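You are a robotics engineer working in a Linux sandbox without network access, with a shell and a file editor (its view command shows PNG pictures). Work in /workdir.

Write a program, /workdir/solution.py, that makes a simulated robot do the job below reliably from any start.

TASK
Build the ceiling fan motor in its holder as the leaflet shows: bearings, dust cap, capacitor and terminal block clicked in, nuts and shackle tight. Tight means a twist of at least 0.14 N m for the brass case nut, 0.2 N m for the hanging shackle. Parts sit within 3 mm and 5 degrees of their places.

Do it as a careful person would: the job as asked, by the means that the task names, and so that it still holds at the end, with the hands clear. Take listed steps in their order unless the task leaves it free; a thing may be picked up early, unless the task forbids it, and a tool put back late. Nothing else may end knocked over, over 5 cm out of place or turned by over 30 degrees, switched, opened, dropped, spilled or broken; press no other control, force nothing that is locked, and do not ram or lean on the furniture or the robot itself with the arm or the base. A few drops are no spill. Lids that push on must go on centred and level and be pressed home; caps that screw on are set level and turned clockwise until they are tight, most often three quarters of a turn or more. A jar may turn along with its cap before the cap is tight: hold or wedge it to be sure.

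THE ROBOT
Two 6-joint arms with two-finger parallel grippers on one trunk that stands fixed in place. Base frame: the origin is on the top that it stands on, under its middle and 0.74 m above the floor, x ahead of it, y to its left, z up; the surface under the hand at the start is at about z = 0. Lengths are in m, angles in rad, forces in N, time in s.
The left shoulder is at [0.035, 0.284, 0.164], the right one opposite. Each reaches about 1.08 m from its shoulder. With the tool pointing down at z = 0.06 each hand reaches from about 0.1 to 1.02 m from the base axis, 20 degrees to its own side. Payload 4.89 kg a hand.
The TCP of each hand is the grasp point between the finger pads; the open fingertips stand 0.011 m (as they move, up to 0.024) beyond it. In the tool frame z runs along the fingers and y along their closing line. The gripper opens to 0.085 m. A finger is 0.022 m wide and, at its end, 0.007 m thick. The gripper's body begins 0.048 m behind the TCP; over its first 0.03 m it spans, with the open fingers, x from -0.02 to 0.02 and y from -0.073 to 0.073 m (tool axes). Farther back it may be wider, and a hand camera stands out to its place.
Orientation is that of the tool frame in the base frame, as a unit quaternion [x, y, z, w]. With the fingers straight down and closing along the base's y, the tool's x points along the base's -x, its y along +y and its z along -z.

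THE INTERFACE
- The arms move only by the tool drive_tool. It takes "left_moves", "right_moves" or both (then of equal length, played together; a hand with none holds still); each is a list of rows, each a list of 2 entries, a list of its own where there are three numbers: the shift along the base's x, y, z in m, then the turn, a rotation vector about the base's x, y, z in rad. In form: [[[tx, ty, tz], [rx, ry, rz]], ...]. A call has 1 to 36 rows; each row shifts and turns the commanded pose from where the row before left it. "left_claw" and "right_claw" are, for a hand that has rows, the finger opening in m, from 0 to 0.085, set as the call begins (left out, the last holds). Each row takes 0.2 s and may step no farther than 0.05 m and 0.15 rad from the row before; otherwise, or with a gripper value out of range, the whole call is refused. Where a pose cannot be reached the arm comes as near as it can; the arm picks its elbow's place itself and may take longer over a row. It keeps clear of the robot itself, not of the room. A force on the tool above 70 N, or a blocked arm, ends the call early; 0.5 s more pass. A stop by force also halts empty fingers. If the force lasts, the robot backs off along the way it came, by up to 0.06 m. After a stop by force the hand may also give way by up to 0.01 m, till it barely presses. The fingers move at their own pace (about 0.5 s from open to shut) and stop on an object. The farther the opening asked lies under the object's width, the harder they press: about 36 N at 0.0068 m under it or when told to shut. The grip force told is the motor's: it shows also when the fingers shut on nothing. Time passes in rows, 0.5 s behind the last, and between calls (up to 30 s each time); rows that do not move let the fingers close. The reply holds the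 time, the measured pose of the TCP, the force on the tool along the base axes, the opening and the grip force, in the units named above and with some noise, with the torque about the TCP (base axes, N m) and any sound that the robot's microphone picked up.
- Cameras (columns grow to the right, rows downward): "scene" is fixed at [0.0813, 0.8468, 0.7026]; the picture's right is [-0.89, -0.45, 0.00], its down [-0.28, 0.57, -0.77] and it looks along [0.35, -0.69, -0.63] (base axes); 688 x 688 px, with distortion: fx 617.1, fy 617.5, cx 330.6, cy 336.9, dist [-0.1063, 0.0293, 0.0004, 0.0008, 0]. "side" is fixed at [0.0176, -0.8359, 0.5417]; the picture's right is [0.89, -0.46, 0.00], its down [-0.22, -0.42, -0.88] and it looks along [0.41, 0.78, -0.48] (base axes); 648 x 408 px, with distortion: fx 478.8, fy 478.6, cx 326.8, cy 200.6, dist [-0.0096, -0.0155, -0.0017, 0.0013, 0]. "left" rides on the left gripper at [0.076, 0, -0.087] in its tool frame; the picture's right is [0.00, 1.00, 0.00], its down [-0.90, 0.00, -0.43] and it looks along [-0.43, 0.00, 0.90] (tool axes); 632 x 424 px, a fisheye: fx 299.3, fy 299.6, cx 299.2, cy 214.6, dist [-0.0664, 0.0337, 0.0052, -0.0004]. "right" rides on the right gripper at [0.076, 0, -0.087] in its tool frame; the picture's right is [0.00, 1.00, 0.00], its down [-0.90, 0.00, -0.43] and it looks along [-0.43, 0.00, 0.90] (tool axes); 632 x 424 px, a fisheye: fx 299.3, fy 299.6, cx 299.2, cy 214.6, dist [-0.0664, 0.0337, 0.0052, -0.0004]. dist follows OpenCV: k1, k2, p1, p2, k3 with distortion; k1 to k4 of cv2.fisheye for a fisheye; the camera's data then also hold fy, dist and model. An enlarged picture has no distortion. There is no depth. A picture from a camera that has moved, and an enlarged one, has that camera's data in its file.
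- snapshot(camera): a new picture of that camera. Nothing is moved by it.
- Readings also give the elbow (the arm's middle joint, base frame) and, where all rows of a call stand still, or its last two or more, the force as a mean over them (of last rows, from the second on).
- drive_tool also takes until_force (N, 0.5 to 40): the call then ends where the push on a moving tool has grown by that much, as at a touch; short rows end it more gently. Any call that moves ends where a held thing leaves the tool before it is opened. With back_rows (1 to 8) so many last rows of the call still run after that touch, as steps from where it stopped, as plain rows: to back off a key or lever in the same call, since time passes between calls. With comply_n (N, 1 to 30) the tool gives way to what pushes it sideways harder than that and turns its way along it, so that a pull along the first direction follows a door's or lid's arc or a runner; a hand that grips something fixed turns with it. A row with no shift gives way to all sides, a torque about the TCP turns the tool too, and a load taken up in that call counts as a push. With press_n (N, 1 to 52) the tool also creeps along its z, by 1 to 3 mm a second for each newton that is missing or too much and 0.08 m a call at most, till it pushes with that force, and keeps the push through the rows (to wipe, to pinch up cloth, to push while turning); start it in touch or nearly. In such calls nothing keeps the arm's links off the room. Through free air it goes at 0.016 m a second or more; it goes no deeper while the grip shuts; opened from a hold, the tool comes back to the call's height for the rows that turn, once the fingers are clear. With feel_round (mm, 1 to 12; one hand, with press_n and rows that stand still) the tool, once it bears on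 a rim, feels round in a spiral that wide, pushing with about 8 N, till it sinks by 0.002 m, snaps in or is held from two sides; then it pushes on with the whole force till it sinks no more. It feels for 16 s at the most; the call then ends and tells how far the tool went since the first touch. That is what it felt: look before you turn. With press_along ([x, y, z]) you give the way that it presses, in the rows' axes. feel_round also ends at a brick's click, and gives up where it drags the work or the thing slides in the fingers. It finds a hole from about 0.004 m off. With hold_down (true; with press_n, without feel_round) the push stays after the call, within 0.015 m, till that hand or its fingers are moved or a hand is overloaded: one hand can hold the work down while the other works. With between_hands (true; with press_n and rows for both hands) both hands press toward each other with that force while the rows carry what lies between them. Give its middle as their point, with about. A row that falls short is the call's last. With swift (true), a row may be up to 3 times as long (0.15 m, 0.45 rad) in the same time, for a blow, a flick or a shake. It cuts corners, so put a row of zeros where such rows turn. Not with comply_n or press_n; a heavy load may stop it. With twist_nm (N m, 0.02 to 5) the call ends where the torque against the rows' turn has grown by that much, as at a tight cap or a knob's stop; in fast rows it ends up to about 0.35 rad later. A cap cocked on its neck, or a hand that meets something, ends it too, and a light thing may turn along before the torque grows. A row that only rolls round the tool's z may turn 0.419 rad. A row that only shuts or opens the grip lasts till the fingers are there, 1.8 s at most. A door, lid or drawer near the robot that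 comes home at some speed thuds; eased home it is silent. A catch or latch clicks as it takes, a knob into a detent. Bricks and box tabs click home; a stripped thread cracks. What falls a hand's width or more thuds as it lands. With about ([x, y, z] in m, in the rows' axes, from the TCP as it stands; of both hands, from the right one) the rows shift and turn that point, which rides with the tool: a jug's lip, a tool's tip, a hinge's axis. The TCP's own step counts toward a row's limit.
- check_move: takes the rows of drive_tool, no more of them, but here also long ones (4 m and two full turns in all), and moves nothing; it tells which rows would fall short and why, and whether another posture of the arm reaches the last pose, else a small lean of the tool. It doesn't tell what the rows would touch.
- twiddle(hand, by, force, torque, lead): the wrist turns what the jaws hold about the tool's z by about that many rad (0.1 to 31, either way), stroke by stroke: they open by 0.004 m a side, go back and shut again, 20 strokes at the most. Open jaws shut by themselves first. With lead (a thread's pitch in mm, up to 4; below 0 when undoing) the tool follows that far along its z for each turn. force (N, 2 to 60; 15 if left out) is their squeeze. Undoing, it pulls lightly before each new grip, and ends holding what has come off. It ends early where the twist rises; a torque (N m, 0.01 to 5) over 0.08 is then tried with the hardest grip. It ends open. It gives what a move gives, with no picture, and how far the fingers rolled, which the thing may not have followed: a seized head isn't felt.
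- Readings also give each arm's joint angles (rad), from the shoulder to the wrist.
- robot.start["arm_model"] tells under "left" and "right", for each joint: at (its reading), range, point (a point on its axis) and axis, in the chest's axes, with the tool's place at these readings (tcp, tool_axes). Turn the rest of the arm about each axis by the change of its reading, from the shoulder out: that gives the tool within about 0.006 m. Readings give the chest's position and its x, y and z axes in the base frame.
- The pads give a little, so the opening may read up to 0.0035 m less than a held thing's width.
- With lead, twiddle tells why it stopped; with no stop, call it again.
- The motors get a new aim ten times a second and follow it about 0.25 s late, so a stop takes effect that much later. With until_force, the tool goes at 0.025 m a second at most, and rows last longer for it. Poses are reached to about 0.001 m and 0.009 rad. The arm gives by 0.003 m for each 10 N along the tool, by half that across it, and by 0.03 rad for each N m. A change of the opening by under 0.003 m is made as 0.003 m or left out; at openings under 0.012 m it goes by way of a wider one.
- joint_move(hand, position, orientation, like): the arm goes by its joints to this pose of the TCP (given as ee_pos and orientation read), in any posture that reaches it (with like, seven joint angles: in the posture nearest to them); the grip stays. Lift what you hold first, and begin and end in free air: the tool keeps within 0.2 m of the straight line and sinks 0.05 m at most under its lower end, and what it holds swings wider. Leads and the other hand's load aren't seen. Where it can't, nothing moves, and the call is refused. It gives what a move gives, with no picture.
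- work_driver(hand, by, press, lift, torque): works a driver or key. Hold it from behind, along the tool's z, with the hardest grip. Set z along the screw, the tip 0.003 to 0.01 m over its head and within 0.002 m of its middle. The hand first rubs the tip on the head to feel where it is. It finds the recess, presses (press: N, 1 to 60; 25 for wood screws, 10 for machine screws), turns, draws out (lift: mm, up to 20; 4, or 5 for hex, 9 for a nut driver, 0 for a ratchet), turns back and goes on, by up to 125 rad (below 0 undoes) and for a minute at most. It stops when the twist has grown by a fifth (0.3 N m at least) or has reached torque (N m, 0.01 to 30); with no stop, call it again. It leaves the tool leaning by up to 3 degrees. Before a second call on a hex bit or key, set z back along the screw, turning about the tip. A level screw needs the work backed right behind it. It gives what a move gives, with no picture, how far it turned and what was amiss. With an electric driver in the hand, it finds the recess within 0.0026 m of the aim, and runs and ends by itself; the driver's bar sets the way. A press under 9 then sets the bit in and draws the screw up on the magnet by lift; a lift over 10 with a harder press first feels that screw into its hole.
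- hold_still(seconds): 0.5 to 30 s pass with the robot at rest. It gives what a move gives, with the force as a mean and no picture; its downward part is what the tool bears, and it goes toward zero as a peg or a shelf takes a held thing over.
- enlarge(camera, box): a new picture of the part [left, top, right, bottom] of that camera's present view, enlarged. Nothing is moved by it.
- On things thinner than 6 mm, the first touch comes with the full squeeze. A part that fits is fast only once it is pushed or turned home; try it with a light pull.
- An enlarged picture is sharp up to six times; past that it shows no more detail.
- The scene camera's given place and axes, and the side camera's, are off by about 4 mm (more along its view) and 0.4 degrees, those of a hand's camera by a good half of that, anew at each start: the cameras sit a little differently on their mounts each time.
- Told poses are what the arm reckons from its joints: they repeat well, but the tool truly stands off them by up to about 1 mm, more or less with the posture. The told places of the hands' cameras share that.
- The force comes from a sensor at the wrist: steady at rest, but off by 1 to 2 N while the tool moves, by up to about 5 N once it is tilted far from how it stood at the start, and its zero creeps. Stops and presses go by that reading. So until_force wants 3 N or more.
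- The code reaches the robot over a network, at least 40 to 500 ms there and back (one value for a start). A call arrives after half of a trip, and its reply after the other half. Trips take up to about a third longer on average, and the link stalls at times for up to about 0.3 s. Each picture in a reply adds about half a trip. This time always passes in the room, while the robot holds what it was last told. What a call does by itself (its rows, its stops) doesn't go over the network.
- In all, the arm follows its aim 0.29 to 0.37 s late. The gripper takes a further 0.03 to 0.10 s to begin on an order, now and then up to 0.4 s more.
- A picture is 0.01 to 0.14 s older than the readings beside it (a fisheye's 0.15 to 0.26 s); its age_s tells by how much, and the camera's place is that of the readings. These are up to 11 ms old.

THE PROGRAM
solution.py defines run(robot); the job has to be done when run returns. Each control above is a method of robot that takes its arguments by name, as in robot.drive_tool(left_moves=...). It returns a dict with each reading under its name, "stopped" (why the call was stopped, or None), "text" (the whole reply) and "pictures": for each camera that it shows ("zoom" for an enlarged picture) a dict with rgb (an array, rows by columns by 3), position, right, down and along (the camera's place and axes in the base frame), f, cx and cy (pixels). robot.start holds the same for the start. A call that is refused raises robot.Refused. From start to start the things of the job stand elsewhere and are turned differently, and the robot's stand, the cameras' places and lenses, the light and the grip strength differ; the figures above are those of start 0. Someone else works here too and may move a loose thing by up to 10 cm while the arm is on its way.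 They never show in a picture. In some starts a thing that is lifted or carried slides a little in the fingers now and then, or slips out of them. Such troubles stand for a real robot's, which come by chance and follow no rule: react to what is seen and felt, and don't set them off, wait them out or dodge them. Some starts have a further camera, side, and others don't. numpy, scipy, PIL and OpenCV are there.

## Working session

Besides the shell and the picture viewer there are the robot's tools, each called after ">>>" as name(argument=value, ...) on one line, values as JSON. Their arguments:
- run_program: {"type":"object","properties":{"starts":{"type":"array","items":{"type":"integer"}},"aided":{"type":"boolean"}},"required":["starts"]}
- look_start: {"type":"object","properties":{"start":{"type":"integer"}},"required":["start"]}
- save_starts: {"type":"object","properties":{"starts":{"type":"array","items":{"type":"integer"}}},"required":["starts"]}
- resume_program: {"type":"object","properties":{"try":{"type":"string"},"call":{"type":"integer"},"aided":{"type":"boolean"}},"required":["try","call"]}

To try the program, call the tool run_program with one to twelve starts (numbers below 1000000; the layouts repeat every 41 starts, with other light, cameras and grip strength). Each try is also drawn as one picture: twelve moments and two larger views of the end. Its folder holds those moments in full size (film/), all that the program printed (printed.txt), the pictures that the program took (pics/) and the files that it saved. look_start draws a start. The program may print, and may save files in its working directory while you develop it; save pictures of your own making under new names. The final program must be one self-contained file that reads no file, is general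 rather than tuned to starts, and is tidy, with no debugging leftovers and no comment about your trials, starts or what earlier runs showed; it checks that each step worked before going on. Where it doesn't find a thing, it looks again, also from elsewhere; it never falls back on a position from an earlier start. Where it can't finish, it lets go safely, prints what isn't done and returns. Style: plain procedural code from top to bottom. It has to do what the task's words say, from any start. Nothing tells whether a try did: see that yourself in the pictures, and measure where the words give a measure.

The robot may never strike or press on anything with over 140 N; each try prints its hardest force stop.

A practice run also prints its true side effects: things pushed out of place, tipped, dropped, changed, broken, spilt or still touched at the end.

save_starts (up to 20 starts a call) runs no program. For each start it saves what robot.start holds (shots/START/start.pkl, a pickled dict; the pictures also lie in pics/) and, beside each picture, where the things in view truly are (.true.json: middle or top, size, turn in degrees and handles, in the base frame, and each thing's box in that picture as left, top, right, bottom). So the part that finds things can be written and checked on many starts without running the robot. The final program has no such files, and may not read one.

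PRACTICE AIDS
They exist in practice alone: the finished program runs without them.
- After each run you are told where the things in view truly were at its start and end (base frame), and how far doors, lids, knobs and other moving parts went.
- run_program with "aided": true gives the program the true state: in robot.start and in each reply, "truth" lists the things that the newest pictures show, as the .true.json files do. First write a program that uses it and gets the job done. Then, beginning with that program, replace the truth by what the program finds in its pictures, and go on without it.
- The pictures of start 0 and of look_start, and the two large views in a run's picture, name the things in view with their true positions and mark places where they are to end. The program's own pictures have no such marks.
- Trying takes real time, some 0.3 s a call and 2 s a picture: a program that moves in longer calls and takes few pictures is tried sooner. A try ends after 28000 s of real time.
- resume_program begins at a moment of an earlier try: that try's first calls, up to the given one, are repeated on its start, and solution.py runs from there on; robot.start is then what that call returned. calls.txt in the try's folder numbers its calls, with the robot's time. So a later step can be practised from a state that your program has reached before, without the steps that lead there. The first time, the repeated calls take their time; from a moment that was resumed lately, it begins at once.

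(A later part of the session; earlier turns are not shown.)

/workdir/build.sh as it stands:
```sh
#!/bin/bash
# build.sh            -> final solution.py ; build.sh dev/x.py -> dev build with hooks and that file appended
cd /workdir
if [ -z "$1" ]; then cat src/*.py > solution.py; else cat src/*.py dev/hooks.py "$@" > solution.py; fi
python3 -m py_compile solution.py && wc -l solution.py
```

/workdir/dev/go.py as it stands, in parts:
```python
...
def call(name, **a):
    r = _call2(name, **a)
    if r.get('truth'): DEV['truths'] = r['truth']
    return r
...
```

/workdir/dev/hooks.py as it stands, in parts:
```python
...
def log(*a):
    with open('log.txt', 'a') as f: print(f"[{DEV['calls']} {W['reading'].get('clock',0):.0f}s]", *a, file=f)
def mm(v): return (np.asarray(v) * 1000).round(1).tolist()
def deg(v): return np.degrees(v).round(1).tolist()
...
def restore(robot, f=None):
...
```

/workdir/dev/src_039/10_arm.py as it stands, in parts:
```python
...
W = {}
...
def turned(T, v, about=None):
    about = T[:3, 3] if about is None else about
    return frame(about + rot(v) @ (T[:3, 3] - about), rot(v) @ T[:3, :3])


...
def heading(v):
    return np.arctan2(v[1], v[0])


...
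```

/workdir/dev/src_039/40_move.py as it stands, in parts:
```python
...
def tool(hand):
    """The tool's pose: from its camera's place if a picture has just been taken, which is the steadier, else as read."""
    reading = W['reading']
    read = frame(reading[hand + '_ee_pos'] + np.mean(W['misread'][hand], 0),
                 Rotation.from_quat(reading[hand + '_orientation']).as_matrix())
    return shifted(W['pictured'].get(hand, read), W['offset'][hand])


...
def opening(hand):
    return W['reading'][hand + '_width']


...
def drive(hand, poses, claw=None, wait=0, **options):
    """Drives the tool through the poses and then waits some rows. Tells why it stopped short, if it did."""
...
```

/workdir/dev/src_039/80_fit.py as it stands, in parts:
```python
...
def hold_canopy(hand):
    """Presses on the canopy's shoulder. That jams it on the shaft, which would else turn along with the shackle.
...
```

```bash
cd /workdir; cat src/80_fit.py
```

```text
# ---------------------------------------------------------------- fitting a part

# Of each part: what it goes onto and, as heights of its foot over that thing's origin in mm, from where it is lowered,
# where it may catch on the way, below which it may be let go, how low the hand must be able to take it, and its home.
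FITS = {'red bearing': ('case', 31, [27], 25, 23.5, 21),
        'rotor ring': ('case', 48, [44, 41], 38.5, 37.5, 34),
        'stator': ('case', 43, [39, 31], 27, 23, 22),
        'spacer': ('shaft', 181, [177, 94], 85, 60, 59.8),
        'cover': ('case', 181, [62, 51], 49, 44, 44),
        'washer': ('stud', 67, [64], 60, 56, 48.5),
        'nut': ('stud in washer', 67, [64], 60, 55, 50.5),
        'blue bearing': ('shaft', 181, [177, 94, 81], 85, 77, 74),
        'dust cap': ('shaft', 181, [167, 84, 81], 82, 77, 77),
        'carrier plate': ('shaft', 181, [177], 140, 94, 94),
        'terminal block': ('carrier plate', 12, [8], 7, 4, 3),
        'capacitor': ('carrier plate', 14, [10], 9, 4, 3),
        'sleeve': ('shaft', 181, [177], 150, 122, 121.8),
        'canopy': ('shaft', 181, [139, 123, 97], 105, 95, 94.8),
        'shackle': ('shaft', 181, [177], 175, 168, 162.8)}
POCKETS = {'terminal block': (-24, 0), 'capacitor': (25, 0)}

# Parts that click in: the fingers' opening for pressing on them and the height of their top, in mm.
CLICKS = {'red bearing': (18, 10), 'blue bearing': (21, 11), 'dust cap': (26, 12), 'terminal block': (6, 17), 'capacitor': (14, 38)}

# Parts that screw on: the twist in N m that makes them tight, and how high in mm the fingertips are while turning them.
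THREADS = {'nut': (0.14, 69.5), 'shackle': (0.2, 194)}


def fitted(kind):
    return [thing for thing in known(kind) if not thing.get('loose')]


def target_for(kind):
    """What the next part of this kind goes onto, as it is known so far."""
    name = FITS[kind][0]
    if name.startswith('stud'):
        return dict(kind=name, T=W['case']['T'] @ frame(np.r_[STUDS[len(fitted(kind))], 0] * MM))
    return dict(kind=name, T=W['case']['T']) if name == 'shaft' else fitted(name)[0]


def seat(kind, target, height, yaw=0.):
    """The part's pose on its target with its foot at this height in mm."""
    return target['T'] @ frame(np.r_[POCKETS.get(kind, (0, 0)), height] * MM, rot(yaw * UP))


def yaws_for(kind):
    return np.radians(np.arange(0, 360, {'cover': 120, 'terminal block': 180}.get(kind, 15)))


def lookouts(hand, T):
    """Two poses side by side, straight above the given one, where the open hand has room."""
    boxes, around = hand_boxes(0.085), scene(hand)
    for height in np.arange(0.02, 0.2, 0.01):
        poses = [shifted(T, height * UP + side * T[:3, 1]) for side in (-0.016, 0, 0.016)]
        if all(room_at(P, boxes, around) > 0.012 for P in poses):
            break
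    return poses


def measure(thing, pics, rises=(0,)):
    """Measures a thing in the holder, near where it is thought to be. Tells how well it matches."""
    form, kind, T = form_of(thing), thing['kind'], thing['T']
    pics, poses = [screened(pic, thing) for pic in pics], [T]
    if kind in ('carrier plate', 'terminal block', 'capacitor', 'canopy'):
        poses += [turned(T, 0.035 * level(angle)) for angle in np.arange(6) * np.pi / 3]
    if kind in ('carrier plate', 'terminal block', 'shackle'):
        poses = [turned(P, yaw * UP) for P in poses for yaw in np.radians(np.arange(-12, 13, 3))]
    if kind == 'shaft':
        poses, rises = [shifted(T, (x, y, 0)) for x, y in product((-0.002, 0, 0.002), repeat=2)], (-1.5, 0, 1.5)
    tilt = 0.1 if kind in ('case', 'stud', 'stud in washer') else 1
    found = [T] + [P for _, P in search(form, poses, pics, 0.004, 0.4 * MM, np.array(rises) * MM)[:3]]
    found = [fit(form, P, pics, (1, 1, 0.2 if len(rises) == 1 else 1, tilt, tilt, 2), reaches=(0.8, 0.6, 0.45, 0.35, 0.25, 0.2))
             for P in found]
    T = max(found, key=lambda P: match(form, P, pics, alone=False) - 10 * apart(P, thing['T'])[0])
    if kind == 'case':
        T = turned_to_marks('studs', T, pics, 8)
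    log('sight', kind, pics[0].get('name'), round(match(form, T, pics, alone=False), 2), mm(moved(T, form['middle']) - middle_of(thing)), deg(rotvec(T[:3, :3] @ thing['T'][:3, :3].T)))
    thing['T'] = T
    return match(form, T, pics, alone=False)


def pictures_from(hand, poses, thing):
    pics = []
    for T in poses:
        travel(hand, T, claw=0.085)
        pics.append(photo(hand, middle_of(thing), form_of(thing)['size'] + 0.008))
    return pics


def take_aim(hand, T, target):
    """Measures what a part goes onto, with the hand turned as it will be at pose T. The motor has play in its holder."""
    pics = pictures_from(hand, lookouts(hand, T)[::2], target)
    before, middle = target['T'], middle_of(target)
    if measure(target, pics) < 0.3:
        target['T'] = before
        raise Trouble(f"the {target['kind']} cannot be made out")
    ray = moved(target['T'], form_of(target)['height'] * UP) - np.mean([pic['eye'] for pic in pics], 0)
    target['T'] = shifted(target['T'], ray * (middle - middle_of(target))[2] / ray[2])
    for thing in W['things'] if target['kind'] != 'carrier plate' else ():
        if thing['kind'] in (*FITS, 'case') and not thing.get('loose') and thing is not target:
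            thing['T'] = shifted(thing['T'], middle_of(target) - middle)


def foot_height(hand, target):
    return moved(inverse(target['T']), (tool(hand) @ W['held'][hand]['grip'])[:3, 3])[2] / MM


def slide_on(hand, kind, target, yaw):
    """Lowers the held part on its way home till it is held up, slowly where it may catch. Tells its height."""
    _, _, catches, _, lowest, home = FITS[kind]
    for force in (5, 7, 7):
        heights = [foot_height(hand, target)]
        while heights[-1] > home - 2:
            heights.append(heights[-1] - (1 if any(-2 < heights[-1] - z < 6 for z in catches + [lowest, home]) else 3.5))
        drive(hand, [carrying(hand, seat(kind, target, z, yaw)) for z in heights[1:]], wait=1, until_force=force)
        height = foot_height(hand, target)
        log('slid to', round(height, 1), force_on(hand))
        if height < lowest + 1.5 or height > heights[0] - 1:
            break
    return height


def insert(hand, kind, target, yaw):
    """Brings the held part over its target and lowers it till it is safe to let go."""
    _, start, _, safe, _, _ = FITS[kind]
    travel(hand, carrying(hand, seat(kind, target, start + 20, yaw)), wait=2)
    look_in_hand(hand)
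    above = carrying(hand, seat(kind, target, start, yaw))
    glide(hand, above, 0.004, until_force=6, wait=1)
    settle(hand, above)
    for _ in range(3):
        height = slide_on(hand, kind, target, yaw)
        holding(hand)
        if height < safe:
            return
        before = tool(hand)
        drive(hand, [], wait=4, press_n=8, feel_round=3, press_along=[0, 0, -1])
        log('felt', mm(tool(hand)[:3, 3] - before[:3, 3]))
        if foot_height(hand, target) > height - 1.5:
            break
        target = dict(target, T=shifted(target['T'], (tool(hand) - before)[:3, 3] * (1, 1, 0)))
    if foot_height(hand, target) > safe:
        raise Trouble(f'the {kind} does not go in')


def press_pose(hand, thing, centre, width):
    """The pose with the most room in which the fingertips bear on the centre of the part's top."""
    around, yaw = scene(hand, [thing]), heading(W['aim'][hand][:3, 1]) + np.pi / 2
    stances = [(0, aside * MM) for aside in (0, 3, -3, 6, -6)]
    stances += [(lean, -0.011 * np.sign(lean)) for lean in np.outer(np.arange(0.1, 1.01, 0.1), (1, -1)).ravel()]
    poses = []
    for lean, aside in stances:
        R = downward(yaw, lean)
        T = frame(centre - R @ (aside, 0, finger_reach(width)), R)
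        if arm_room(hand, T, hand_boxes(width), around) is not None:
            gaps = [hand_gap(shifted(T, z * UP), hand_boxes(wide, width), around['points'], 0.003)
                    for z, wide in ((0, width), (0.014, opening(hand)))]
            poses.append((min(0.0015, *gaps), T))
    if not poses:
        raise Trouble(f"no way to press on the {thing['kind']}")
    log('press pose', [round(p[0] * 1000, 1) for p in poses[:9]], deg(np.pi - tilt_of(max(poses, key=lambda item: item[0])[1])), mm(max(p[0] for p in poses)))
    return max(poses, key=lambda item: item[0])[1]


def press_home(hand, thing, home, force):
    """Presses on the part's top with both fingertips. Tells how far above its home it then is, in mm."""
    width, top = np.array(CLICKS[thing['kind']]) * MM
    T = press_pose(hand, thing, moved(home, top * UP), width)
    rise(hand, max(0.002, T[2, 3] + 0.014 - W['aim'][hand][2, 3]))
    glide(hand, shifted(T, 0.014 * UP), 0.008, until_force=6)
    set_fingers(hand, width)
    log('press touch', mm(lower(hand, shifted(T, -0.004 * UP), 4, 0.001) - 0.004))
    drive(hand, [], wait=10, press_n=force, press_along=[0, 0, -1])
    log('pressed', mm(tool(hand)[:3, 3] - T[:3, 3]))
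    glide(hand, shifted(T, 0.004 * UP), 0.003, wait=1)
    height = lower(hand, shifted(T, -0.004 * UP), 4, 0.001) - 0.004
    glide(hand, shifted(T, 0.012 * UP), 0.004)
    log('height after press', mm(height), W['heard'])
    return height / MM


def click_in(hand, thing, home):
    """Presses the part till it is heard to snap in, or sits as low as it does when it has."""
    for force in (32, 45):
        height = press_home(hand, thing, home, force)
        if W['heard'] and height < 2.5:
            return
    if height > 0.5:
        raise Trouble(f"the {thing['kind']} does not click in")


def window(hand, T, width, around):
    """How far the tool can roll round its axis from this pose: anticlockwise and clockwise."""
    boxes, ends = hand_boxes(width + 2 * FINGER_ROOM, width), []
    for way in (-0.1, 0.1):
        angle = 0
        while True:
            P = turned(T, (angle + way) * T[:3, 2])
            if not arm_fits(hand, P, boxes, around, 0) or room_at(P, boxes, around, most=0.005) < 0.002:
                break
            angle += way
        ends.append(abs(angle))
    return ends


def roll(hand, T, start, end, step, claw, **options):
    """Sets the fingers at pose T rolled clockwise by start, then rolls on to end. Tells whether it was stopped."""
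    angles = np.r_[start, start, np.linspace(start, end, int(abs(end - start) / step) + 2)]
    return drive(hand, [turned(T, angle * T[:3, 2]) for angle in angles], claw, **options)


def hold_canopy(hand):
    """Presses on the canopy's shoulder. That jams it on the shaft, which would else turn along with the shackle.

    Gives the pose to which the hand has to withdraw."""
    top, boxes, around = moved(fitted('canopy')[0]['T'], 0.054 * UP), hand_boxes(0.012), scene(hand)
    for lean, yaw in product((64, 60), (80, 70, 90, 60, 100, 50, 110, 120)):
        side = -np.radians(yaw) * MIRROR[hand][1]
        R = downward(side, -np.radians(lean))
        T = frame(top + 0.031 * level(side) - R @ (0.011, 0, finger_reach(0.012)), R)
        away = shifted(T, 0.02 * UP - 0.14 * R[:, 2])
        if joints_for(hand, T) is not None and route(hand, W['aim'][hand], away, hand_boxes(0.085, 0.012), around):
            travel(hand, away, claw=0.012)
            glide(hand, shifted(T, 0.012 * UP), 0.01, until_force=8)
            log('canopy touch', mm(lower(hand, shifted(T, -0.006 * UP), 4, 0.001) - 0.006))
            drive(hand, [], wait=8, press_n=35, press_along=[0, 0, -1], hold_down=True)
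            return away
    raise Trouble('the canopy cannot be held')


def tighten(hand, thing, T, back, ahead):
    """Turns the held part down its thread stroke by stroke, and at last in small steps. Tells the twists it met.

    T: where the hand takes hold anew. back, ahead: how far it has room to roll."""
    kind, width, grasp = thing['kind'], thing['width'], W['aim'][hand]
    wide = 0.045 if kind in KEYED else thing['wide']
    angle, rolled, twists, zeros = 0., 0., np.zeros(1), [W['reading'][hand + '_torque'][2]]
    tight = THREADS[kind][0]
    while rolled < 60 and (twists > 1.45 * tight).sum() < 2 and (twists > 0.08).sum() < (10 if max(twists) > 1.2 * tight else 20):
        if angle > ahead - 0.1:
            W['held'].pop(hand, None)
            if grasp is not T or kind in KEYED:
                drive(hand, [], claw=wide, wait=3)
                glide(hand, turned(T, angle * T[:3, 2]), 0.002)
            start = angle - np.pi if kind in KEYED else -back
            roll(hand, T, angle, start, 0.4, wide)
            grasp, angle = T, start
            zeros.append(W['reading'][hand + '_torque'][2])
        seated, before = max(twists[-3:]) > 0.08, joints_of(hand)[5]
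        limit, end = 0.3 if seated else 0.14, min(ahead, angle + (0.25 if seated else np.pi))
        stopped = roll(hand, grasp, angle, end, 0.07 if seated else 0.3, 0., wait=2, twist_nm=limit)
        gone = (joints_of(hand)[5] - before) * MIRROR[hand][1]
        angle, rolled = angle + gone, rolled + max(gone, 0.1)
        twist = W['reading'][hand + '_torque'][2] - np.mean(zeros)
        twists = np.r_[twists, (limit if seated else 0.1) if stopped and 'torque' in stopped else twist]
        log('rolled', round(rolled, 2), 'twist', round(twists[-1], 3), mm(opening(hand)), force_on(hand))
        if abs(opening(hand) - width) > 0.004:
            raise Missing(f'the {kind} has left the fingers')
    return twists


def screw_on(hand, thing):
    """Screws the held part on till it is tight, and lets go of it."""
    kind, grasp, other = thing['kind'], W['aim'][hand], OTHER[hand]
    tight, tips = THREADS[kind]
    T = frame(np.r_[grasp[:2, 3], tips * MM + finger_reach(thing['width'])], grasp[:3, :3])
    back, ahead = window(hand, T, thing['width'], scene(hand))
    log('window', back, ahead)
    if back + ahead < (3.3 if kind in KEYED else 0.6):
        raise Trouble(f'no room to turn the {kind}')
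    away = hold_canopy(other) if kind == 'shackle' else None
    try:
        twists = tighten(hand, thing, T, back, ahead)
    finally:
        W['held'].pop(hand, None)
        set_fingers(hand, thing['wide'])
        thing['hold'] = frame(T[:3, 3], tool(hand)[:3, :3])
        thing['home'] = frame(thing['home'][:3, 3], rot(heading((tool(hand) @ thing['grip'])[:3, 0]) * UP))
        if away is not None:
            rise(other, 0.025)
            glide(other, away)
    if max(twists) < tight:
        raise Trouble(f'the {kind} took a twist of only {max(twists):.2f} N m')


def make_fast(hand, thing):
    """Screws the part tight, clicks it in or just lets go of it, as its kind asks."""
    if thing['kind'] in THREADS:
        screw_on(hand, thing)
    elif hand in W['held']:
        let_go(hand)
    if thing['kind'] in CLICKS:
        click_in(hand, thing, thing['home'])
    thing['fast'] = True


def verdict(thing, pics):
    """Tells whether the pictures show a part that was put in as 'home', as sitting 'high' in its place, or as 'gone'."""
    thing['T'] = thing['home']
    before, score = middle_of(thing), measure(thing, pics, np.arange(-2, 9))
    off = middle_of(thing) - before
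    if score < 0.4 or norm(off[:2]) > 0.004:
        return 'gone'
    if abs(off[2]) > 0.0027 or tilt_of(thing['T']) > 0.07:
        return 'high'
    thing['T'] = shifted(thing['T'], -off[2] * UP)
    return 'home'


def check(hand, thing):
    """Backs away from the part just fitted and makes sure that it sits where it belongs."""
    thing['T'] = thing['home']
    poses = lookouts(hand, W['aim'][hand])
    glide(hand, poses[1], 0.012)
    if verdict(thing, pictures_from(hand, poses[::2], thing)) != 'home':
        raise Trouble(f"the {thing['kind']} does not sit in its place")
```

```bash
cd /workdir; cat src/90_job.py dev/hooks.py dev/go.py dev/lg.sh
```

```text
# ---------------------------------------------------------------- the job

PARTS = ['red bearing', 'rotor ring', 'stator', 'spacer', 'cover', 'washer', 'washer', 'washer', 'nut', 'nut', 'nut',
         'blue bearing', 'dust cap', 'carrier plate', 'terminal block', 'capacitor', 'sleeve', 'canopy', 'shackle']


def plan_fit(thing, target):
    """A plan to take the part from where it lies straight onto its target; None if there is none."""
    kind = thing['kind']
    goals = [seat(kind, target, FITS[kind][4], yaw) for yaw in yaws_for(kind)]

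    def goals_for(hand, grip, around):
        if kind in THREADS:
            return [(3 / (0.1 + sum(window(hand, goal @ grip['G'], grip['width'], around))), goal) for goal in goals[::2]]
        return [(0, goal) for goal in goals]

    return plan_grip(thing, goals_for, True)


def neighbours(thing, gap):
    """The loose parts within this gap of the thing, the nearest first."""
    tree = cKDTree(cloud_of(thing))
    gaps = [(tree.query(cloud_of(other))[0].min(), other) for other in W['things'] if other.get('loose') and other is not thing]
    return [other for distance, other in sorted(gaps, key=lambda item: item[0]) if distance < gap]


def burdens(thing):
    """The loose parts that lie or lean on the thing."""
    tree, top = cKDTree(cloud_of(thing)[:, :2]), middle_of(thing)[2]
    return [other for other in neighbours(thing, 0.006) if cloud_of(other)[:, 2].min() > top - 0.004
            and tree.query(middle_of(other)[:2])[0] < 0.012
            or 0.2 < abs(other['T'][2, 2]) < 0.98 and cloud_of(other)[:, 2].max() > cloud_of(thing)[:, 2].max()]


def move_away(thing):
    """Sets a part down where it is free. Tells whether there was a way to."""
    plan = plan_move(thing)
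    if plan:
        log('move', thing['kind'], [plan[k] for k in ('hand', 'park', 'lean')], round(plan['cost'], 2), mm(plan['goal'][:3, 3]))
        pick_up(thing, plan)
        set_down(plan['hand'], plan['goal'])
    return plan is not None


def bring(kind):
    """Puts the next part of this kind in its place, after clearing it and standing it up if need be. Gives the part."""
    for _ in range(6):
        thing, target = locate(kind), target_for(kind)
        thing['chosen'] = 2
        log('located', kind, DEV['n'] - 1, round(thing['score'], 2), mm(middle_of(thing)), deg(tilt_of(thing['T'])))
        if any(confirmed(other, other['kind']) and any(other is burden for burden in burdens(thing)) and move_away(other)
               for other in neighbours(thing, 0.006)):
            continue
        plan = plan_fit(thing, target)
        if plan:
            break
        if not move_away(thing) and not any(other['kind'] != 'washer' and confirmed(other, other['kind']) and move_away(other)
                                            for other in neighbours(thing, 0.05)):
            thing['chosen'] = -2
            raise Trouble(f'the fingers have no room at the {kind}')
    else:
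        raise Trouble(f'the {kind} cannot be stood up')
    hand, yaw = plan['hand'], heading((inverse(target['T']) @ plan['goal'])[:3, 0])
    log('plan', [plan[k] for k in ('hand', 'park', 'lean')], round(plan['cost'], 2), deg(yaw))
    make_way(hand, plan['park'])
    take_aim(hand, seat(kind, target, FITS[kind][1], yaw) @ plan['G'], target)
    pick_up(thing, plan)
    W['heard'] = False
    thing.update(home=seat(kind, target, FITS[kind][5], yaw), hold=seat(kind, target, FITS[kind][4], yaw) @ plan['G'],
                 plan=plan, fast=False)
    insert(hand, kind, target, yaw)
    checkpoint(kind.split()[0] + '_in')
    return thing


def come_back(thing):
    """Takes the open hand back to where it let go of the part."""
    hand, T = thing['plan']['hand'], thing['hold']
    make_way(hand, thing['plan']['park'])
    travel(hand, lookouts(hand, T)[1], claw=thing['wide'])
    if thing['kind'] in THREADS and lower(hand, T, 6) > 0.002:
        raise Trouble(f"the fingers met something at the {thing['kind']}")


def fit_part(kind):
    """Fits the next part of this kind. If one is in its place already from an attempt before, goes on with that."""
    thing = next((thing for thing in known(kind) if thing.get('loose') and 'home' in thing), None)
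    state = 'gone'
    if thing:
        thing['T'] = thing['home']
        state = verdict(thing, close_ups(thing, form_of(thing)['size'] + 0.012))
        log('second look', state)
    if state != 'home' or not thing['fast']:
        if state != 'gone' and kind in (*THREADS, *CLICKS):
            come_back(thing)
        else:
            if thing:
                del thing['home']
            thing = bring(kind)
        make_fast(thing['plan']['hand'], thing)
        check(thing['plan']['hand'], thing)
    thing['loose'] = False


def back_off(hand):
    """Lifts the hand, with what it holds, straight up till it is clear of things."""
    boxes, around = hand_boxes(opening(hand)), scene(hand)
    W['aim'][hand], load = tool(hand), load_of(hand)
    for height in np.arange(0, 0.2, 0.01):
        T = shifted(W['aim'][hand], height * UP)
        if room_at(T, boxes, around, load) > 0.015 or arm_room(hand, T, boxes, around) is None:
            break
    if height:
        glide(hand, T, 0.004, until_force=25)


def put_back(hand):
    """Sets what the hand holds down where it came from, or else lets it go on whatever is below."""
    thing = W['held'][hand]
    try:
        set_down(hand, thing['T'])
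    except Missing:
        raise
    except Trouble:
        lower(hand, shifted(tool(hand), -0.25 * UP), 5, 0.004)
        let_go(hand)
        back_off(hand)


def recover():
    """After a step that went wrong: frees the hands, puts back what they still hold and looks for what they dropped."""
    for hand in HANDS:
        thing = W['held'].get(hand)
        try:
            if thing:
                holding(hand)
                thing.pop('home', None)
            back_off(hand)
            if thing:
                put_back(hand)
        except Missing:
            spot = (tool(hand) @ W['held'].pop(hand)['grip'])[:3, 3]
            set_fingers(hand, thing['wide'])
            back_off(hand)
            if 'home' not in thing or norm((spot - thing['home'][:3, 3])[:2]) > 0.02:
                look_near(thing, spot)


def persist(tries, step, *arguments):
    """Does a step, and does it anew if it goes wrong."""
    for _ in range(tries):
        try:
            return step(*arguments)
        except Trouble as trouble:
            reason = str(trouble)
            log('TROUBLE', trouble)
            recover()
            checkpoint('recovered')
    raise Lost(reason)


def survey():
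    find_holder()
    add_found(PARTS, survey_pictures())


def survey_again():
    """Finds all loose parts anew."""
    pics = survey_pictures()
    W['things'] = [thing for thing in W['things'] if not thing.get('loose') or 'home' in thing]
    add_found([kind for index, kind in enumerate(PARTS) if len(known(kind)) <= PARTS[:index].count(kind)], pics)


def unfitted():
    return [kind for index, kind in enumerate(PARTS) if len(fitted(kind)) <= PARTS[:index].count(kind)]


def withdraw():
    for hand in HANDS:
        make_way(hand, 0)


def run(robot):
    begin(robot)
    try:
        persist(3, survey)
        for kind in PARTS:
            try:
                persist(4, fit_part, kind)
            except Lost:
                persist(2, survey_again)
                persist(4, fit_part, kind)
    except (Lost, Trouble) as reason:
        print(f"Stopped, because {reason}. Not fitted: {', '.join(unfitted())}.")
    else:
        print('The motor is built.')
    try:
        persist(2, withdraw)
    except (Lost, Trouble) as reason:
        print(f'The hands are not parked, because {reason}.')


# ======== dev hooks
import glob, pickle, time, os, sys, traceback, json
DEV = dict(n=0, calls=0, t0=time.time(), pics=[])
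def log(*a):
    with open('log.txt', 'a') as f: print(f"[{DEV['calls']} {W['reading'].get('clock',0):.0f}s]", *a, file=f)
def mm(v): return (np.asarray(v) * 1000).round(1).tolist()
def deg(v): return np.degrees(v).round(1).tolist()
_call, _photo = call, photo
def call(name, **a):
    DEV['calls'] += 1
    r = _call(name, **a)
    DEV['last'] = r
    if r.get('stopped') and 'as much as was asked' not in r['stopped'] or name in ('twiddle',) or any(k in a for k in ('press_n',)) or 'thud' in r['text'] or 'sound' in r['text'] or 'heard' in r['text']:
        h = 'left' if 'left_moves' in a or a.get('hand') == 'left' else 'right'
        log('  ', name, {k: v for k, v in a.items() if 'moves' not in k}, '->', [l[:170] for l in r['text'].split('\n') if not l.startswith(('left_', 'right_', 'chest', 'clock', 'left joints', 'right joints'))],
            mm(r[h + '_ee_pos']), 'F', r[h + '_ft_force'], 'M', r[h + '_torque'], 'w', r[h + '_width'])
    if 'truth' in r:
        for t in r['truth']: DEV.setdefault('truth', {})[t['name']] = t
    return r
def photo(hand, point, size):
    aim = W['aim'][hand]; pic = _photo(hand, point, size); open('track.txt', 'a').write(f"{DEV['n'] + 1} {hand} {mm(tool(hand)[:3, 3] - aim[:3, 3])} {mm(rotvec(tool(hand)[:3, :3] @ aim[:3, :3].T))}\n"); DEV['n'] += 1; pic['name'] = n = f"p{DEV['n']:03d}"
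    cv2.imwrite(n + '.jpg', pic['rgb'][:, :, ::-1], [cv2.IMWRITE_JPEG_QUALITY, 97])
    pickle.dump(dict({k: v for k, v in pic.items() if k not in ('rgb', 'layers')}, tool=tool(hand), width=opening(hand), bench=dict(W['bench']), call=DEV['calls']), open(n + '.pkl', 'wb'))
    return pic
def checkpoint(name):
    if DEV.get('nocheck'): return
    pickle.dump(dict(W={k: v for k, v in W.items() if k not in ('robot', 'shapes', 'reading')}, calls=DEV['calls'], n=DEV['n'], clock=W['reading']['clock'], ee=W['reading']['right_ee_pos']), open(f"state_{DEV['calls']:04d}_{name}.pkl", 'wb'))
    log('== checkpoint', name, f"real {time.time()-DEV['t0']:.0f}s cpu {time.process_time():.0f}s")
def restore(robot, f=None):
    if f is None:
        for f in sorted(glob.glob('/workdir/runs/*_start' + os.getcwd().split('_start')[-1] + '/state_*.pkl'))[::-1]:
            s = pickle.load(open(f, 'rb'))
            if abs(s.get('clock', -9) - robot.start['clock']) < 2.5 and norm(np.array(s['ee']) - robot.start['right_ee_pos']) < 0.002: break
        else: raise SystemExit('no checkpoint at clock %s' % robot.start['clock'])
    s = pickle.load(open(f, 'rb')); W.clear(); W.update(s['W'], robot=robot, reading=robot.start, shapes=build_shapes()); DEV.update(calls=s['calls'], n=s['n'])
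    W['pictured'] = {}; W.setdefault('heard', False); W.setdefault('misread', {'right': [np.array([-.0008, .0006, -.0002])], 'left': [np.array([.0007, .0001, .0002])]})
KINDNAME = {'bright rotor ring': 'rotor ring', 'rewound stator': 'stator', 'brass spacer': 'spacer', 'small copper-brown cover': 'cover', 'case washer': 'washer', 'blue carrier plate': 'carrier plate', 'black rubber sleeve': 'sleeve', 'copper-brown canopy': 'canopy', 'red-sealed bearing': 'red bearing', 'brass case nut': 'nut', 'blue-sealed bearing': 'blue bearing', 'steel dust cap': 'dust cap', 'white can capacitor': 'capacitor', 'terminal block': 'terminal block', 'hanging shackle': 'shackle'}
def true_off(thing):
    c = [np.array(t.get('middle', t.get('centre'))) - middle_of(thing) for t in DEV['last'].get('truth', DEV.get('truths', [])) if KINDNAME.get(t['name']) == thing['kind']]
    return 'true-est ' + str(mm(min(c, key=norm))) if c else ''
_call2 = call
def call(name, **a):
    r = _call2(name, **a)
    if r.get('truth'): DEV['truths'] = r['truth']
    return r
_inspect, _measure = inspect, measure
def inspect(thing):
    k, m = thing['kind'], middle_of(thing); ok = _inspect(thing)
    log('inspect', k, '->', thing['kind'] if ok else 'NOT THERE', f"p{DEV['n'] - 1:03d}", round(thing['score'], 2), mm(middle_of(thing)), 'moved', round(1000 * norm(middle_of(thing) - m), 1), 'tilt', deg(tilt_of(thing['T'])), true_off(thing))
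    return ok
def measure(thing, pics, rises=(0,)):
    s = _measure(thing, pics, rises)
    if true_off(thing): log('   ', true_off(thing))
    return s
def guarded(step):
    def f(*a):
        try: return step(*a)
        except (Trouble, Lost): raise
        except Exception:
            log('BUG', traceback.format_exc()); raise Trouble('bug')
    return f
def run(robot):
    try:
        if robot.start['clock'] > 5: restore(robot)
        else:
            begin(robot); persist(3, guarded(survey))
            log('things', [(t['kind'], round(t.get('score', 0), 2), mm(middle_of(t))) for t in W['things']])
            log('survey lacks', [k for i, k in enumerate(PARTS) if sum(t['kind'] == k for t in W['things']) <= PARTS[:i].count(k)])
            checkpoint('survey')
        DEV['lenient'] = LENIENT
        for kind in unfitted():
            try:
                try: persist(3, guarded(fit_part), kind)
                except Lost:
                    persist(2, guarded(survey_again)); log('things', [(t['kind'], round(t.get('score', 0), 2), mm(middle_of(t))) for t in W['things'] if t.get('loose')])
                    persist(2, guarded(fit_part), kind)
                checkpoint(kind.split()[0])
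            except (Lost, Trouble) as e:
                log('GAVE UP', kind, e)
                if kind in ('stator', 'cover', 'carrier plate', 'canopy'): break
        log('unfitted', unfitted())
        persist(2, withdraw); log('END')
    except Exception:
        log('FATAL', traceback.format_exc())
LENIENT = True
#!/bin/bash
# lg.sh dir from to [width]: log lines between two call numbers
awk -v a=$2 -v b=$3 '{n=substr($1,2)+0} /^\[/ && n>=a && n<=b' /workdir/runs/$1/log.txt | grep -v "checkpoint\|   slid" | sed 's/; the commanded pose is now the measured one//; s/drive_tool //; s/, /,/g' | cut -c1-${4:-190}
```

```bash
cd /workdir; dev/lg.sh 039_start15 840 960 330; ls runs/039_start15 | grep state | tail -8; free -m
```

```text
[842 2201s] sight canopy p195 0.7 [0.3,0.5,1.2] [0.4,-0.4,-0.1]
[842 2201s]     true-est [-0.2,0.3,-1.0]
[846 2207s] inspect shackle -> shackle p197 0.58 [335.0,-322.6,13.3] moved 1.3 tilt 90.0 
[846 2207s] located shackle 197 0.58 [335.0,-322.6,13.3] 90.0
[846 2207s] move shackle ['right',0,90] 3.92 [632.4,-425.0,13.3]
[848 2215s] hover shackle p199 [0.63 0.63] here [-0.2,0.7,0.0] [-0.1,-0.1,0.4] best [-0.2,0.7,0.0]
[850 2221s] gripped [0.2,0.5,-0.1] width 32.8 32.4 32.2 [-1.3  0.4  0.5]
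[853 2226s] in hand p200 0.49 0.51 1 [0.2,0.1,0.1] [0.0,-0.0,-0.1]
[855 2232s] set down -0.3
[861 2244s] inspect shackle -> shackle p201 0.64 [606.1,-425.4,13.3] moved 1.2 tilt 90.0 
[861 2244s] located shackle 201 0.64 [606.1,-425.4,13.3] 90.0
[861 2244s] move shackle ['right',0,60] 0.96 [605.0,-425.0,0.0]
[863 2252s] hover shackle p203 [0.57 0.57] here [-0.3,0.5,0.1] [0.0,-0.1,-0.2] best [-0.9,0.5,0.1]
[866 2260s] gripped [-0.4,0.4,0.5] width 32.8 32.4 31.7 [-1.3 -0.6 -0.3]
[869 2268s] in hand p204 0.51 0.53 1 [0.5,0.4,0.4] [-0.0,-0.0,-0.0]
[871 2274s] set down 1.0
[877 2283s] inspect shackle -> shackle p205 0.58 [604.5,-425.7,27.4] moved 0.8 tilt 0.0 
[877 2283s] located shackle 205 0.58 [604.5,-425.7,27.4] 0.0
[877 2283s] plan ['right',0,0] 1.02 120.0
[881 2296s] sight shaft p207 0.8 [0.4,-0.1,-0.2] [-0.1,-0.1,-0.2]
[883 2302s] hover shackle p209 [0.68 0.68] here [0.1,0.7,0.0] [-0.0,-0.1,-0.4] best [0.1,0.8,-0.0]
[885 2308s] gripped [0.3,-0.3,-0.3] width 24.0 26.6 31.3 [-0.8  0.3  0.6]
[888 2315s] in hand p210 0.02 0.14 0 [0.4,-0.3,0.3] [0.0,0.0,-0.1]
[890 2321s] slid to 168.9 [-1.1 -0.1 -2.5]
[890 2321s] window 2.700000000000001 2.800000000000001
[893 2339s] canopy touch -2.2
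[894 2342s]    {'press_n': 35,'press_along': [0,0,-1],'hold_down': True} -> [] [373.1,-71.5,165.1] F [-6.4,5.6,34.1] M [-0.65,-0.18,0.69] w 0.0124
[895 2346s]    {'twist_nm': 0.14,'right_claw': 0.0} -> ['heard: pop'] [366.4,-118.5,220.4] F [-4.6,-2.0,-6.0] M [0.03,-0.31,0.01] w 0.024
[895 2346s] rolled 2.8 twist 0.0 24.0 [-4.6 -2.  -6. ]
[899 2359s] rolled 5.92 twist -0.005 23.6 [-3.9  0.5 -0.1]
[903 2371s] rolled 9.08 twist 0.013 33.7 [-6.6 -6.2  5.6]
[906 2378s] TROUBLE the shackle has left the fingers
[912 2399s] sight shackle p211 0.22 [0.1,0.2,0.1] [0.9,0.8,-0.6]
[912 2399s] second look gone
[916 2405s] inspect shackle -> NOT THERE p213 0.58 [366.3,-119.6,190.3] moved 0.0 tilt 1.2 
[933 2476s] found again shackle 0.3 [285.4,-33.8,37.4]
[935 2482s] found again shackle 0.26 [361.6,324.1,27.4]
[957 2591s] found again shackle 0.27 [228.3,331.8,13.3]
[960 2602s] found again shackle 0.32 [107.2,-375.4,13.2]
state_0775_capacitor_in.pkl
state_0789_capacitor.pkl
state_0812_sleeve_in.pkl
state_0818_sleeve.pkl
state_0836_canopy_in.pkl
state_0842_canopy.pkl
state_0890_shackle_in.pkl
state_0906_recovered.pkl
               total        used        free      shared  buff/cache   available
Mem:            3984         377        3363          13         482        3607
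Swap:              0           0           0
```

```bash
cd /workdir; grep -l "pop" runs/*/log.txt; for s in 8 10 17; do echo == $s; grep -n "canopy touch" -A 26 runs/039_start$s/log.txt | cut -c1-260 | sed 's/; the commanded pose is now the measured one//'; done
```

```text
runs/036_start1/log.txt
runs/036_start12/log.txt
runs/036_start3/log.txt
runs/039_start15/log.txt
runs/039_start5/log.txt
== 8
427:[842 2187s] canopy touch -2.4
428-[843 2190s]    drive_tool {'press_n': 35, 'press_along': [0, 0, -1], 'hold_down': True} -> [] [374.0, -71.9, 165.2] F [-0.2, 3.1, 34.1] M [-0.46, 0.16, -0.12] w 0.0116
429-[844 2193s] rolled 2.8 twist 0.0 24.1 [ 0.9  1.8 -2.7]
430-[848 2203s] rolled 5.95 twist 0.005 24.1 [2.4 5.8 1.2]
431-[852 2214s] rolled 9.09 twist 0.02 24.1 [1.3 5.1 1. ]
432-[856 2225s] rolled 12.23 twist 0.003 24.1 [1.7 4.8 1.3]
433-[860 2236s] rolled 15.37 twist 0.014 24.1 [2.6 5.7 1.3]
434-[864 2247s] rolled 18.51 twist 0.013 24.1 [1.5 2.8 1.2]
435-[868 2257s]    drive_tool {'twist_nm': 0.14, 'right_claw': 0.0} -> ['stopped in row 15 (right hand): the torque grew by the amount asked'] [365.5, -117.9, 217.2] F [1.0, 3.2, 1.2] M [-0.09, 0.21, -0.06] w 0.0241
436-[868 2257s] rolled 21.52 twist 0.1 24.1 [1.  3.2 1.2]
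437-[869 2260s] rolled 21.65 twist 0.044 24.1 [2.5 7.3 1.3]
438-[873 2270s] rolled 21.9 twist 0.064 24.1 [-1.5  3.3  1.1]
439-[874 2273s] rolled 22.15 twist 0.174 24.1 [-2.2  3.4  1.1]
440-[875 2275s] rolled 22.4 twist 0.084 24.1 [-2.1  4.5  0.7]
441-[876 2278s] rolled 22.65 twist 0.074 24.1 [-2.5  4.8  1.2]
442-[877 2281s] rolled 22.9 twist 0.084 24.1 [-2.5  5.4  1.2]
443-[878 2283s] rolled 23.15 twist 0.094 24.1 [-2.1  5.9  0.9]
444-[879 2286s] rolled 23.4 twist 0.214 24.1 [-1.9  5.8  0.8]
445-[880 2288s] rolled 23.65 twist 0.094 24.1 [-1.2  7.1  1.4]
446-[881 2291s] rolled 23.9 twist 0.084 24.1 [-0.4  5.8  0.9]
447-[882 2294s] rolled 24.16 twist 0.064 24.1 [1.1 5.7 0.9]
448-[883 2297s] rolled 24.41 twist 0.074 24.1 [2.  8.  0.7]
449-[884 2300s] rolled 24.66 twist 0.104 24.1 [1.5 5.5 1.4]
450-[885 2302s] rolled 24.79 twist 0.074 24.1 [1.6 4.7 1.1]
451-[889 2313s] rolled 25.04 twist 0.103 24.1 [-1.7  1.6  1.3]
452-[890 2315s] rolled 25.29 twist 0.123 24.1 [-0.4  3.2  1. ]
453-[891 2318s] rolled 25.53 twist 0.313 24.1 [-3.4  2.7  0.9]
== 10
487:[1024 3178s] canopy touch -1.5
488-[1025 3181s]    drive_tool {'press_n': 35, 'press_along': [0, 0, -1], 'hold_down': True} -> [] [322.8, 26.9, 166.0] F [-2.3, 3.7, 34.0] M [-0.3, 0.16, -0.11] w 0.012
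489-[1026 3185s] rolled 2.6 twist 0.02 32.7 [-1.  -0.4 -3.6]
490-[1030 3197s] rolled 5.73 twist 0.005 32.7 [ 0.2  0.3 -1.2]
491-[1034 3209s] rolled 8.87 twist -0.003 32.7 [-0.1  0.7 -0.9]
492-[1038 3221s] rolled 12.01 twist -0.005 32.7 [-0.4  1.  -0.2]
493-[1042 3232s] rolled 15.15 twist -0.016 32.7 [-0.7 -0.6 -1.4]
494-[1046 3244s] rolled 18.29 twist 0.005 32.7 [-0.7 -0.5 -0.6]
495-[1050 3256s] rolled 21.43 twist -0.006 32.7 [-1.  -0.8 -0.9]
496-[1054 3267s]    drive_tool {'twist_nm': 0.14, 'right_claw': 0.0} -> ['stopped in row 9 (right hand): the torque grew by the amount asked'] [315.0, -20.5, 217.0] F [-2.0, -0.7, -0.8] M [0.08, -0.29, -0.11] w 0.032
497-[1054 3267s] rolled 22.96 twist 0.1 32.7 [-2.  -0.7 -0.8]
498-[1055 3270s] rolled 23.2 twist 0.084 32.7 [-0.2 -0.4 -0.4]
499-[1056 3273s] rolled 23.45 twist 0.084 32.7 [ 1.   2.2 -1.1]
500-[1057 3276s] rolled 23.7 twist 0.074 32.7 [ 0.6  0.7 -0.4]
501-[1058 3280s] rolled 23.94 twist 0.054 32.7 [-0.9 -0.5 -1.1]
502-[1059 3283s] rolled 24.19 twist 0.084 32.7 [-0.3  1.  -4.1]
503-[1060 3286s] rolled 24.43 twist 0.094 32.7 [-1.3 -0.4 -4.8]
504-[1061 3289s] rolled 24.59 twist 0.104 32.7 [-1.1 -0.6 -4.8]
505-[1065 3301s] rolled 24.84 twist 0.103 32.7 [-0.5 -1.1 -0.8]
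506-[1066 3304s] rolled 25.08 twist 0.113 32.7 [-0.5 -0.4 -0.5]
507-[1067 3308s] rolled 25.33 twist 0.133 32.7 [-2.1  0.1 -1. ]
508-[1068 3310s]    drive_tool {'twist_nm': 0.3, 'right_claw': 0.0} -> ['stopped in row 7 (right hand): the torque grew by the amount asked'] [314.4, -20.4, 217.5] F [-1.1, 0.5, -1.6] M [0.09, -0.17, -0.11] w 0.0327
509-[1068 3310s] rolled 25.48 twist 0.3 32.7 [-1.1  0.5 -1.6]
510-[1076 3324s] sight shackle p267 0.64 [0.2, 0.2, -0.2] [-0.2, 0.3, 4.6]
511-[1076 3324s] == checkpoint shackle real 5152s cpu 288s
512-[1076 3324s] unfitted []
513-[1078 3337s] END
== 17
452:[854 2213s] canopy touch -1.6
453-[855 2215s]    drive_tool {'press_n': 35, 'press_along': [0, 0, -1], 'hold_down': True} -> [] [375.3, 77.4, 166.0] F [-4.2, 2.2, 34.1] M [-0.08, 0.36, -0.34] w 0.0124
454-[856 2219s] rolled 2.6 twist 0.01 32.8 [ 0.   1.5 -4. ]
455-[860 2230s] rolled 5.75 twist 0.03 32.8 [ 2.2  3.1 -0.1]
456-[864 2241s] rolled 8.89 twist -0.023 32.8 [1.3 0.9 0.2]
457-[868 2252s] rolled 12.03 twist -0.045 32.8 [ 1.4  1.9 -0.1]
458-[872 2262s] rolled 15.17 twist -0.01 32.8 [ 1.5  1.6 -0.7]
459-[876 2272s] rolled 18.31 twist -0.042 32.8 [1.6 1.5 0.5]
460-[880 2282s]    drive_tool {'twist_nm': 0.14, 'right_claw': 0.0} -> ['stopped in row 15 (right hand): the torque grew by the amount asked'] [364.9, 31.3, 217.6] F [0.7, 1.9, -0.3] M [0.1, 0.16, 0.1] w 0.0328
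461-[880 2282s] rolled 21.44 twist 0.1 32.8 [ 0.7  1.9 -0.3]
462-[884 2292s] rolled 21.7 twist 0.04 32.8 [-0.3  0.2  2.8]
463-[885 2294s] rolled 21.95 twist 0.06 32.8 [ 0.6 -0.2  0. ]
464-[886 2298s] rolled 22.2 twist 0.07 32.8 [-0.7  2.5 -0.4]
465-[887 2301s]    drive_tool {'twist_nm': 0.14, 'right_claw': 0.0} -> ['stopped in row 8 (right hand): the torque grew by the amount asked'] [364.9, 31.6, 217.6] F [-0.8, 2.6, 0.2] M [-0.04, 0.1, -0.02] w 0.0328
466-[887 2301s] rolled 23.44 twist 0.1 32.8 [-0.8  2.6  0.2]
467-[888 2305s] rolled 23.68 twist 0.06 33.2 [1.  3.8 0. ]
468-[889 2308s] rolled 23.93 twist 0.08 32.8 [1.2 2.  0.1]
469-[890 2310s] rolled 24.18 twist 0.09 33.2 [ 0.6  2.7 -0.4]
470-[891 2313s] rolled 24.42 twist 0.08 33.2 [ 0.2  1.5 -0.2]
471-[892 2316s] rolled 24.59 twist 0.09 33.2 [2.  2.2 0.2]
472-[896 2325s]    drive_tool {'twist_nm': 0.3, 'right_claw': 0.0} -> ['stopped in row 7 (right hand): the torque grew by the amount asked'] [364.3, 30.2, 217.7] F [0.3, -0.3, -0.3] M [0.04, 0.15, 0.19] w 0.0332
473-[896 2325s] rolled 24.77 twist 0.3 33.2 [ 0.3 -0.3 -0.3]
474-[897 2327s]    drive_tool {'twist_nm': 0.3, 'right_claw': 0.0} -> ['stopped in row 6 (right hand): the torque grew by the amount asked'] [364.4, 30.3, 217.7] F [-0.2, -0.8, -0.6] M [0.16, 0.14, 0.18] w 0.0332
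475-[897 2327s] rolled 24.87 twist 0.3 33.2 [-0.2 -0.8 -0.6]
476-[899 2331s]    drive_tool {} -> ['stopped in row 3 (left hand): the held thing left the tool'] [373.4, 77.0, 180.5] F [-0.2, -1.7, 2.2] M [0.3, -0.06, -0.07] w 0.012
477-[906 2339s] sight shackle p210 0.61 [0.2, -0.1, 0.3] [-0.1, 0.2, 9.6]
478-[906 2339s] == checkpoint shackle real 4616s cpu 252s
```

```bash
cd /workdir; for r in 036_start1 036_start12 036_start3 039_start15 039_start5; do echo == $r; grep -n "pop" -B3 -A1 runs/$r/log.txt | cut -c1-300 | sed 's/; the commanded pose is now the measured one//'; done; ls runs/039_start15 | grep -v "^p[0-9]\|state"; cat runs/039_start15/printed.txt | tail -30
```

```text
== 036_start1
366-[693 1658s] press touch 14.6
367-[694 1661s]    drive_tool {'press_n': 32, 'press_along': [0, 0, -1]} -> ['stops so far: 1, the hardest at 70 N'] [366.7, -18.4, 128.6] F [-2.6, -4.0, 33.0] M [0.26, -0.23, 0.04] w 0.0265
368-[694 1661s] pressed [7.1, 6.8, 14.2]
369:[695 1666s]    drive_tool {} -> ['heard: pop', 'stops so far: 2, the hardest at 71 N', 'stopped in row 24 (right hand): the force on the tool passed its limit at 71 N (the readings are from after the stop)'] [374.2, -14.5, 148.3] F [0.6, 0.9, 0.1] M [-
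370-[698 1678s] height after press -0.1 True
== 036_start12
422-[824 1990s] slid to 8.9 [-0.9 -0.3  2.1]
423-[824 1990s] == checkpoint capacitor_in real 2342s cpu 94s
424-[825 1992s] press lean 22.9 2.0
425:[828 1996s]    drive_tool {'left_claw': 0.014} -> ['heard: pop'] [347.8, -23.9, 176.4] F [2.8, 9.5, 1.6] M [0.24, 0.1, 0.15] w 0.0157
426-[829 1998s] press touch 12.3
== 036_start3
472-[878 2059s] canopy touch -4.3
473-[879 2062s]    drive_tool {'press_n': 35, 'press_along': [0, 0, -1], 'hold_down': True} -> [] [374.8, 26.0, 166.0] F [-5.7, 1.0, 34.6] M [-0.46, 0.14, 0.03] w 0.0121
474-[880 2065s] rolled 2.8 twist 0.01 24.0 [ 6.3  6.2 -3. ]
475:[884 2076s]    drive_tool {'twist_nm': 0.14, 'right_claw': 0.0} -> ['heard: pop'] [365.1, -19.2, 217.3] F [7.2, 6.1, 0.3] M [-0.04, -0.39, 0.05] w 0.024
476-[884 2076s] rolled 5.94 twist 0.0 24.0 [7.2 6.1 0.3]
== 039_start15
462-[890 2321s] window 2.700000000000001 2.800000000000001
463-[893 2339s] canopy touch -2.2
464-[894 2342s]    drive_tool {'press_n': 35, 'press_along': [0, 0, -1], 'hold_down': True} -> [] [373.1, -71.5, 165.1] F [-6.4, 5.6, 34.1] M [-0.65, -0.18, 0.69] w 0.0124
465:[895 2346s]    drive_tool {'twist_nm': 0.14, 'right_claw': 0.0} -> ['heard: pop'] [366.4, -118.5, 220.4] F [-4.6, -2.0, -6.0] M [0.03, -0.31, 0.01] w 0.024
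466-[895 2346s] rolled 2.8 twist 0.0 24.0 [-4.6 -2.  -6. ]
== 039_start5
433-[937 2623s] rolled 12.03 twist 0.02 33.5 [ 4.7 -8.9  0.1]
434-[941 2634s] rolled 15.17 twist 0.032 33.5 [ 4.5 -8.5  0.2]
435-[945 2646s] rolled 18.32 twist 0.022 34.0 [ 4.3 -7.6  0.4]
436:[949 2659s]    drive_tool {'twist_nm': 0.14, 'left_claw': 0.0} -> ['heard: pop'] [365.2, -119.4, 217.6] F [10.4, -12.7, 0.3] M [-0.02, -0.32, 0.08] w 0.024
437-[949 2659s] rolled 21.46 twist 0.061 24.0 [ 10.4 -12.7   0.3]
calls.txt
film
film.png
log.txt
pics
printed.txt
solution.py
track.txt
```

```bash
cd /workdir
cat > dev/e30.py <<'EOF'
def both(tag):
    r = W['reading']
    log(tag, 'R', mm(tool('right')[:3, 3]), r['right_ft_force'], r['right_torque'], mm(opening('right')), 'L', mm(tool('left')[:3, 3]), r['left_ft_force'], r['left_torque'])
def run(robot):
    try:
        restore(robot)
        thing = W['held']['right']
        log('things', [(t['kind'], mm(t['T'][:3, 3]), deg(heading(t['T'][:3, 0]))) for t in W['things']])
        drive('right', [], wait=3); both('start')
        grasp = W['aim']['right']
        away = hold_canopy('left')
        drive('right', [], wait=3); both('pressed')
        for a in np.arange(0, 2.79, 0.2):
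            drive('right', [turned(grasp, (a + s) * grasp[:3, 2]) for s in (0.1, 0.2)], wait=2); both(f'rolled {a + 0.2:.1f}')
        for cam in ('scene', 'left', 'right'):
            call('snapshot', camera=cam)
    except Exception:
        log('FATAL', traceback.format_exc())
EOF
./build.sh dev/e30.py; tail -5 runs/039_start15/calls.txt | cut -c1-200; sed -n 888,897p runs/039_start15/calls.txt | cut -c1-200
```

```text
2343 solution.py
1028 2883.1 s drive_tool
1029 2888.0 s drive_tool
1030 2888.6 s enlarge
1031 2905.2 s drive_tool
1032 2908.9 s drive_tool
888 2315.4 s enlarge
889 2318.0 s drive_tool
890 2320.9 s drive_tool
891 2327.8 s drive_tool
892 2334.4 s drive_tool
893 2339.0 s drive_tool
894 2341.7 s drive_tool
895 2346.4 s drive_tool
896 2349.0 s drive_tool
897 2350.2 s drive_tool
```

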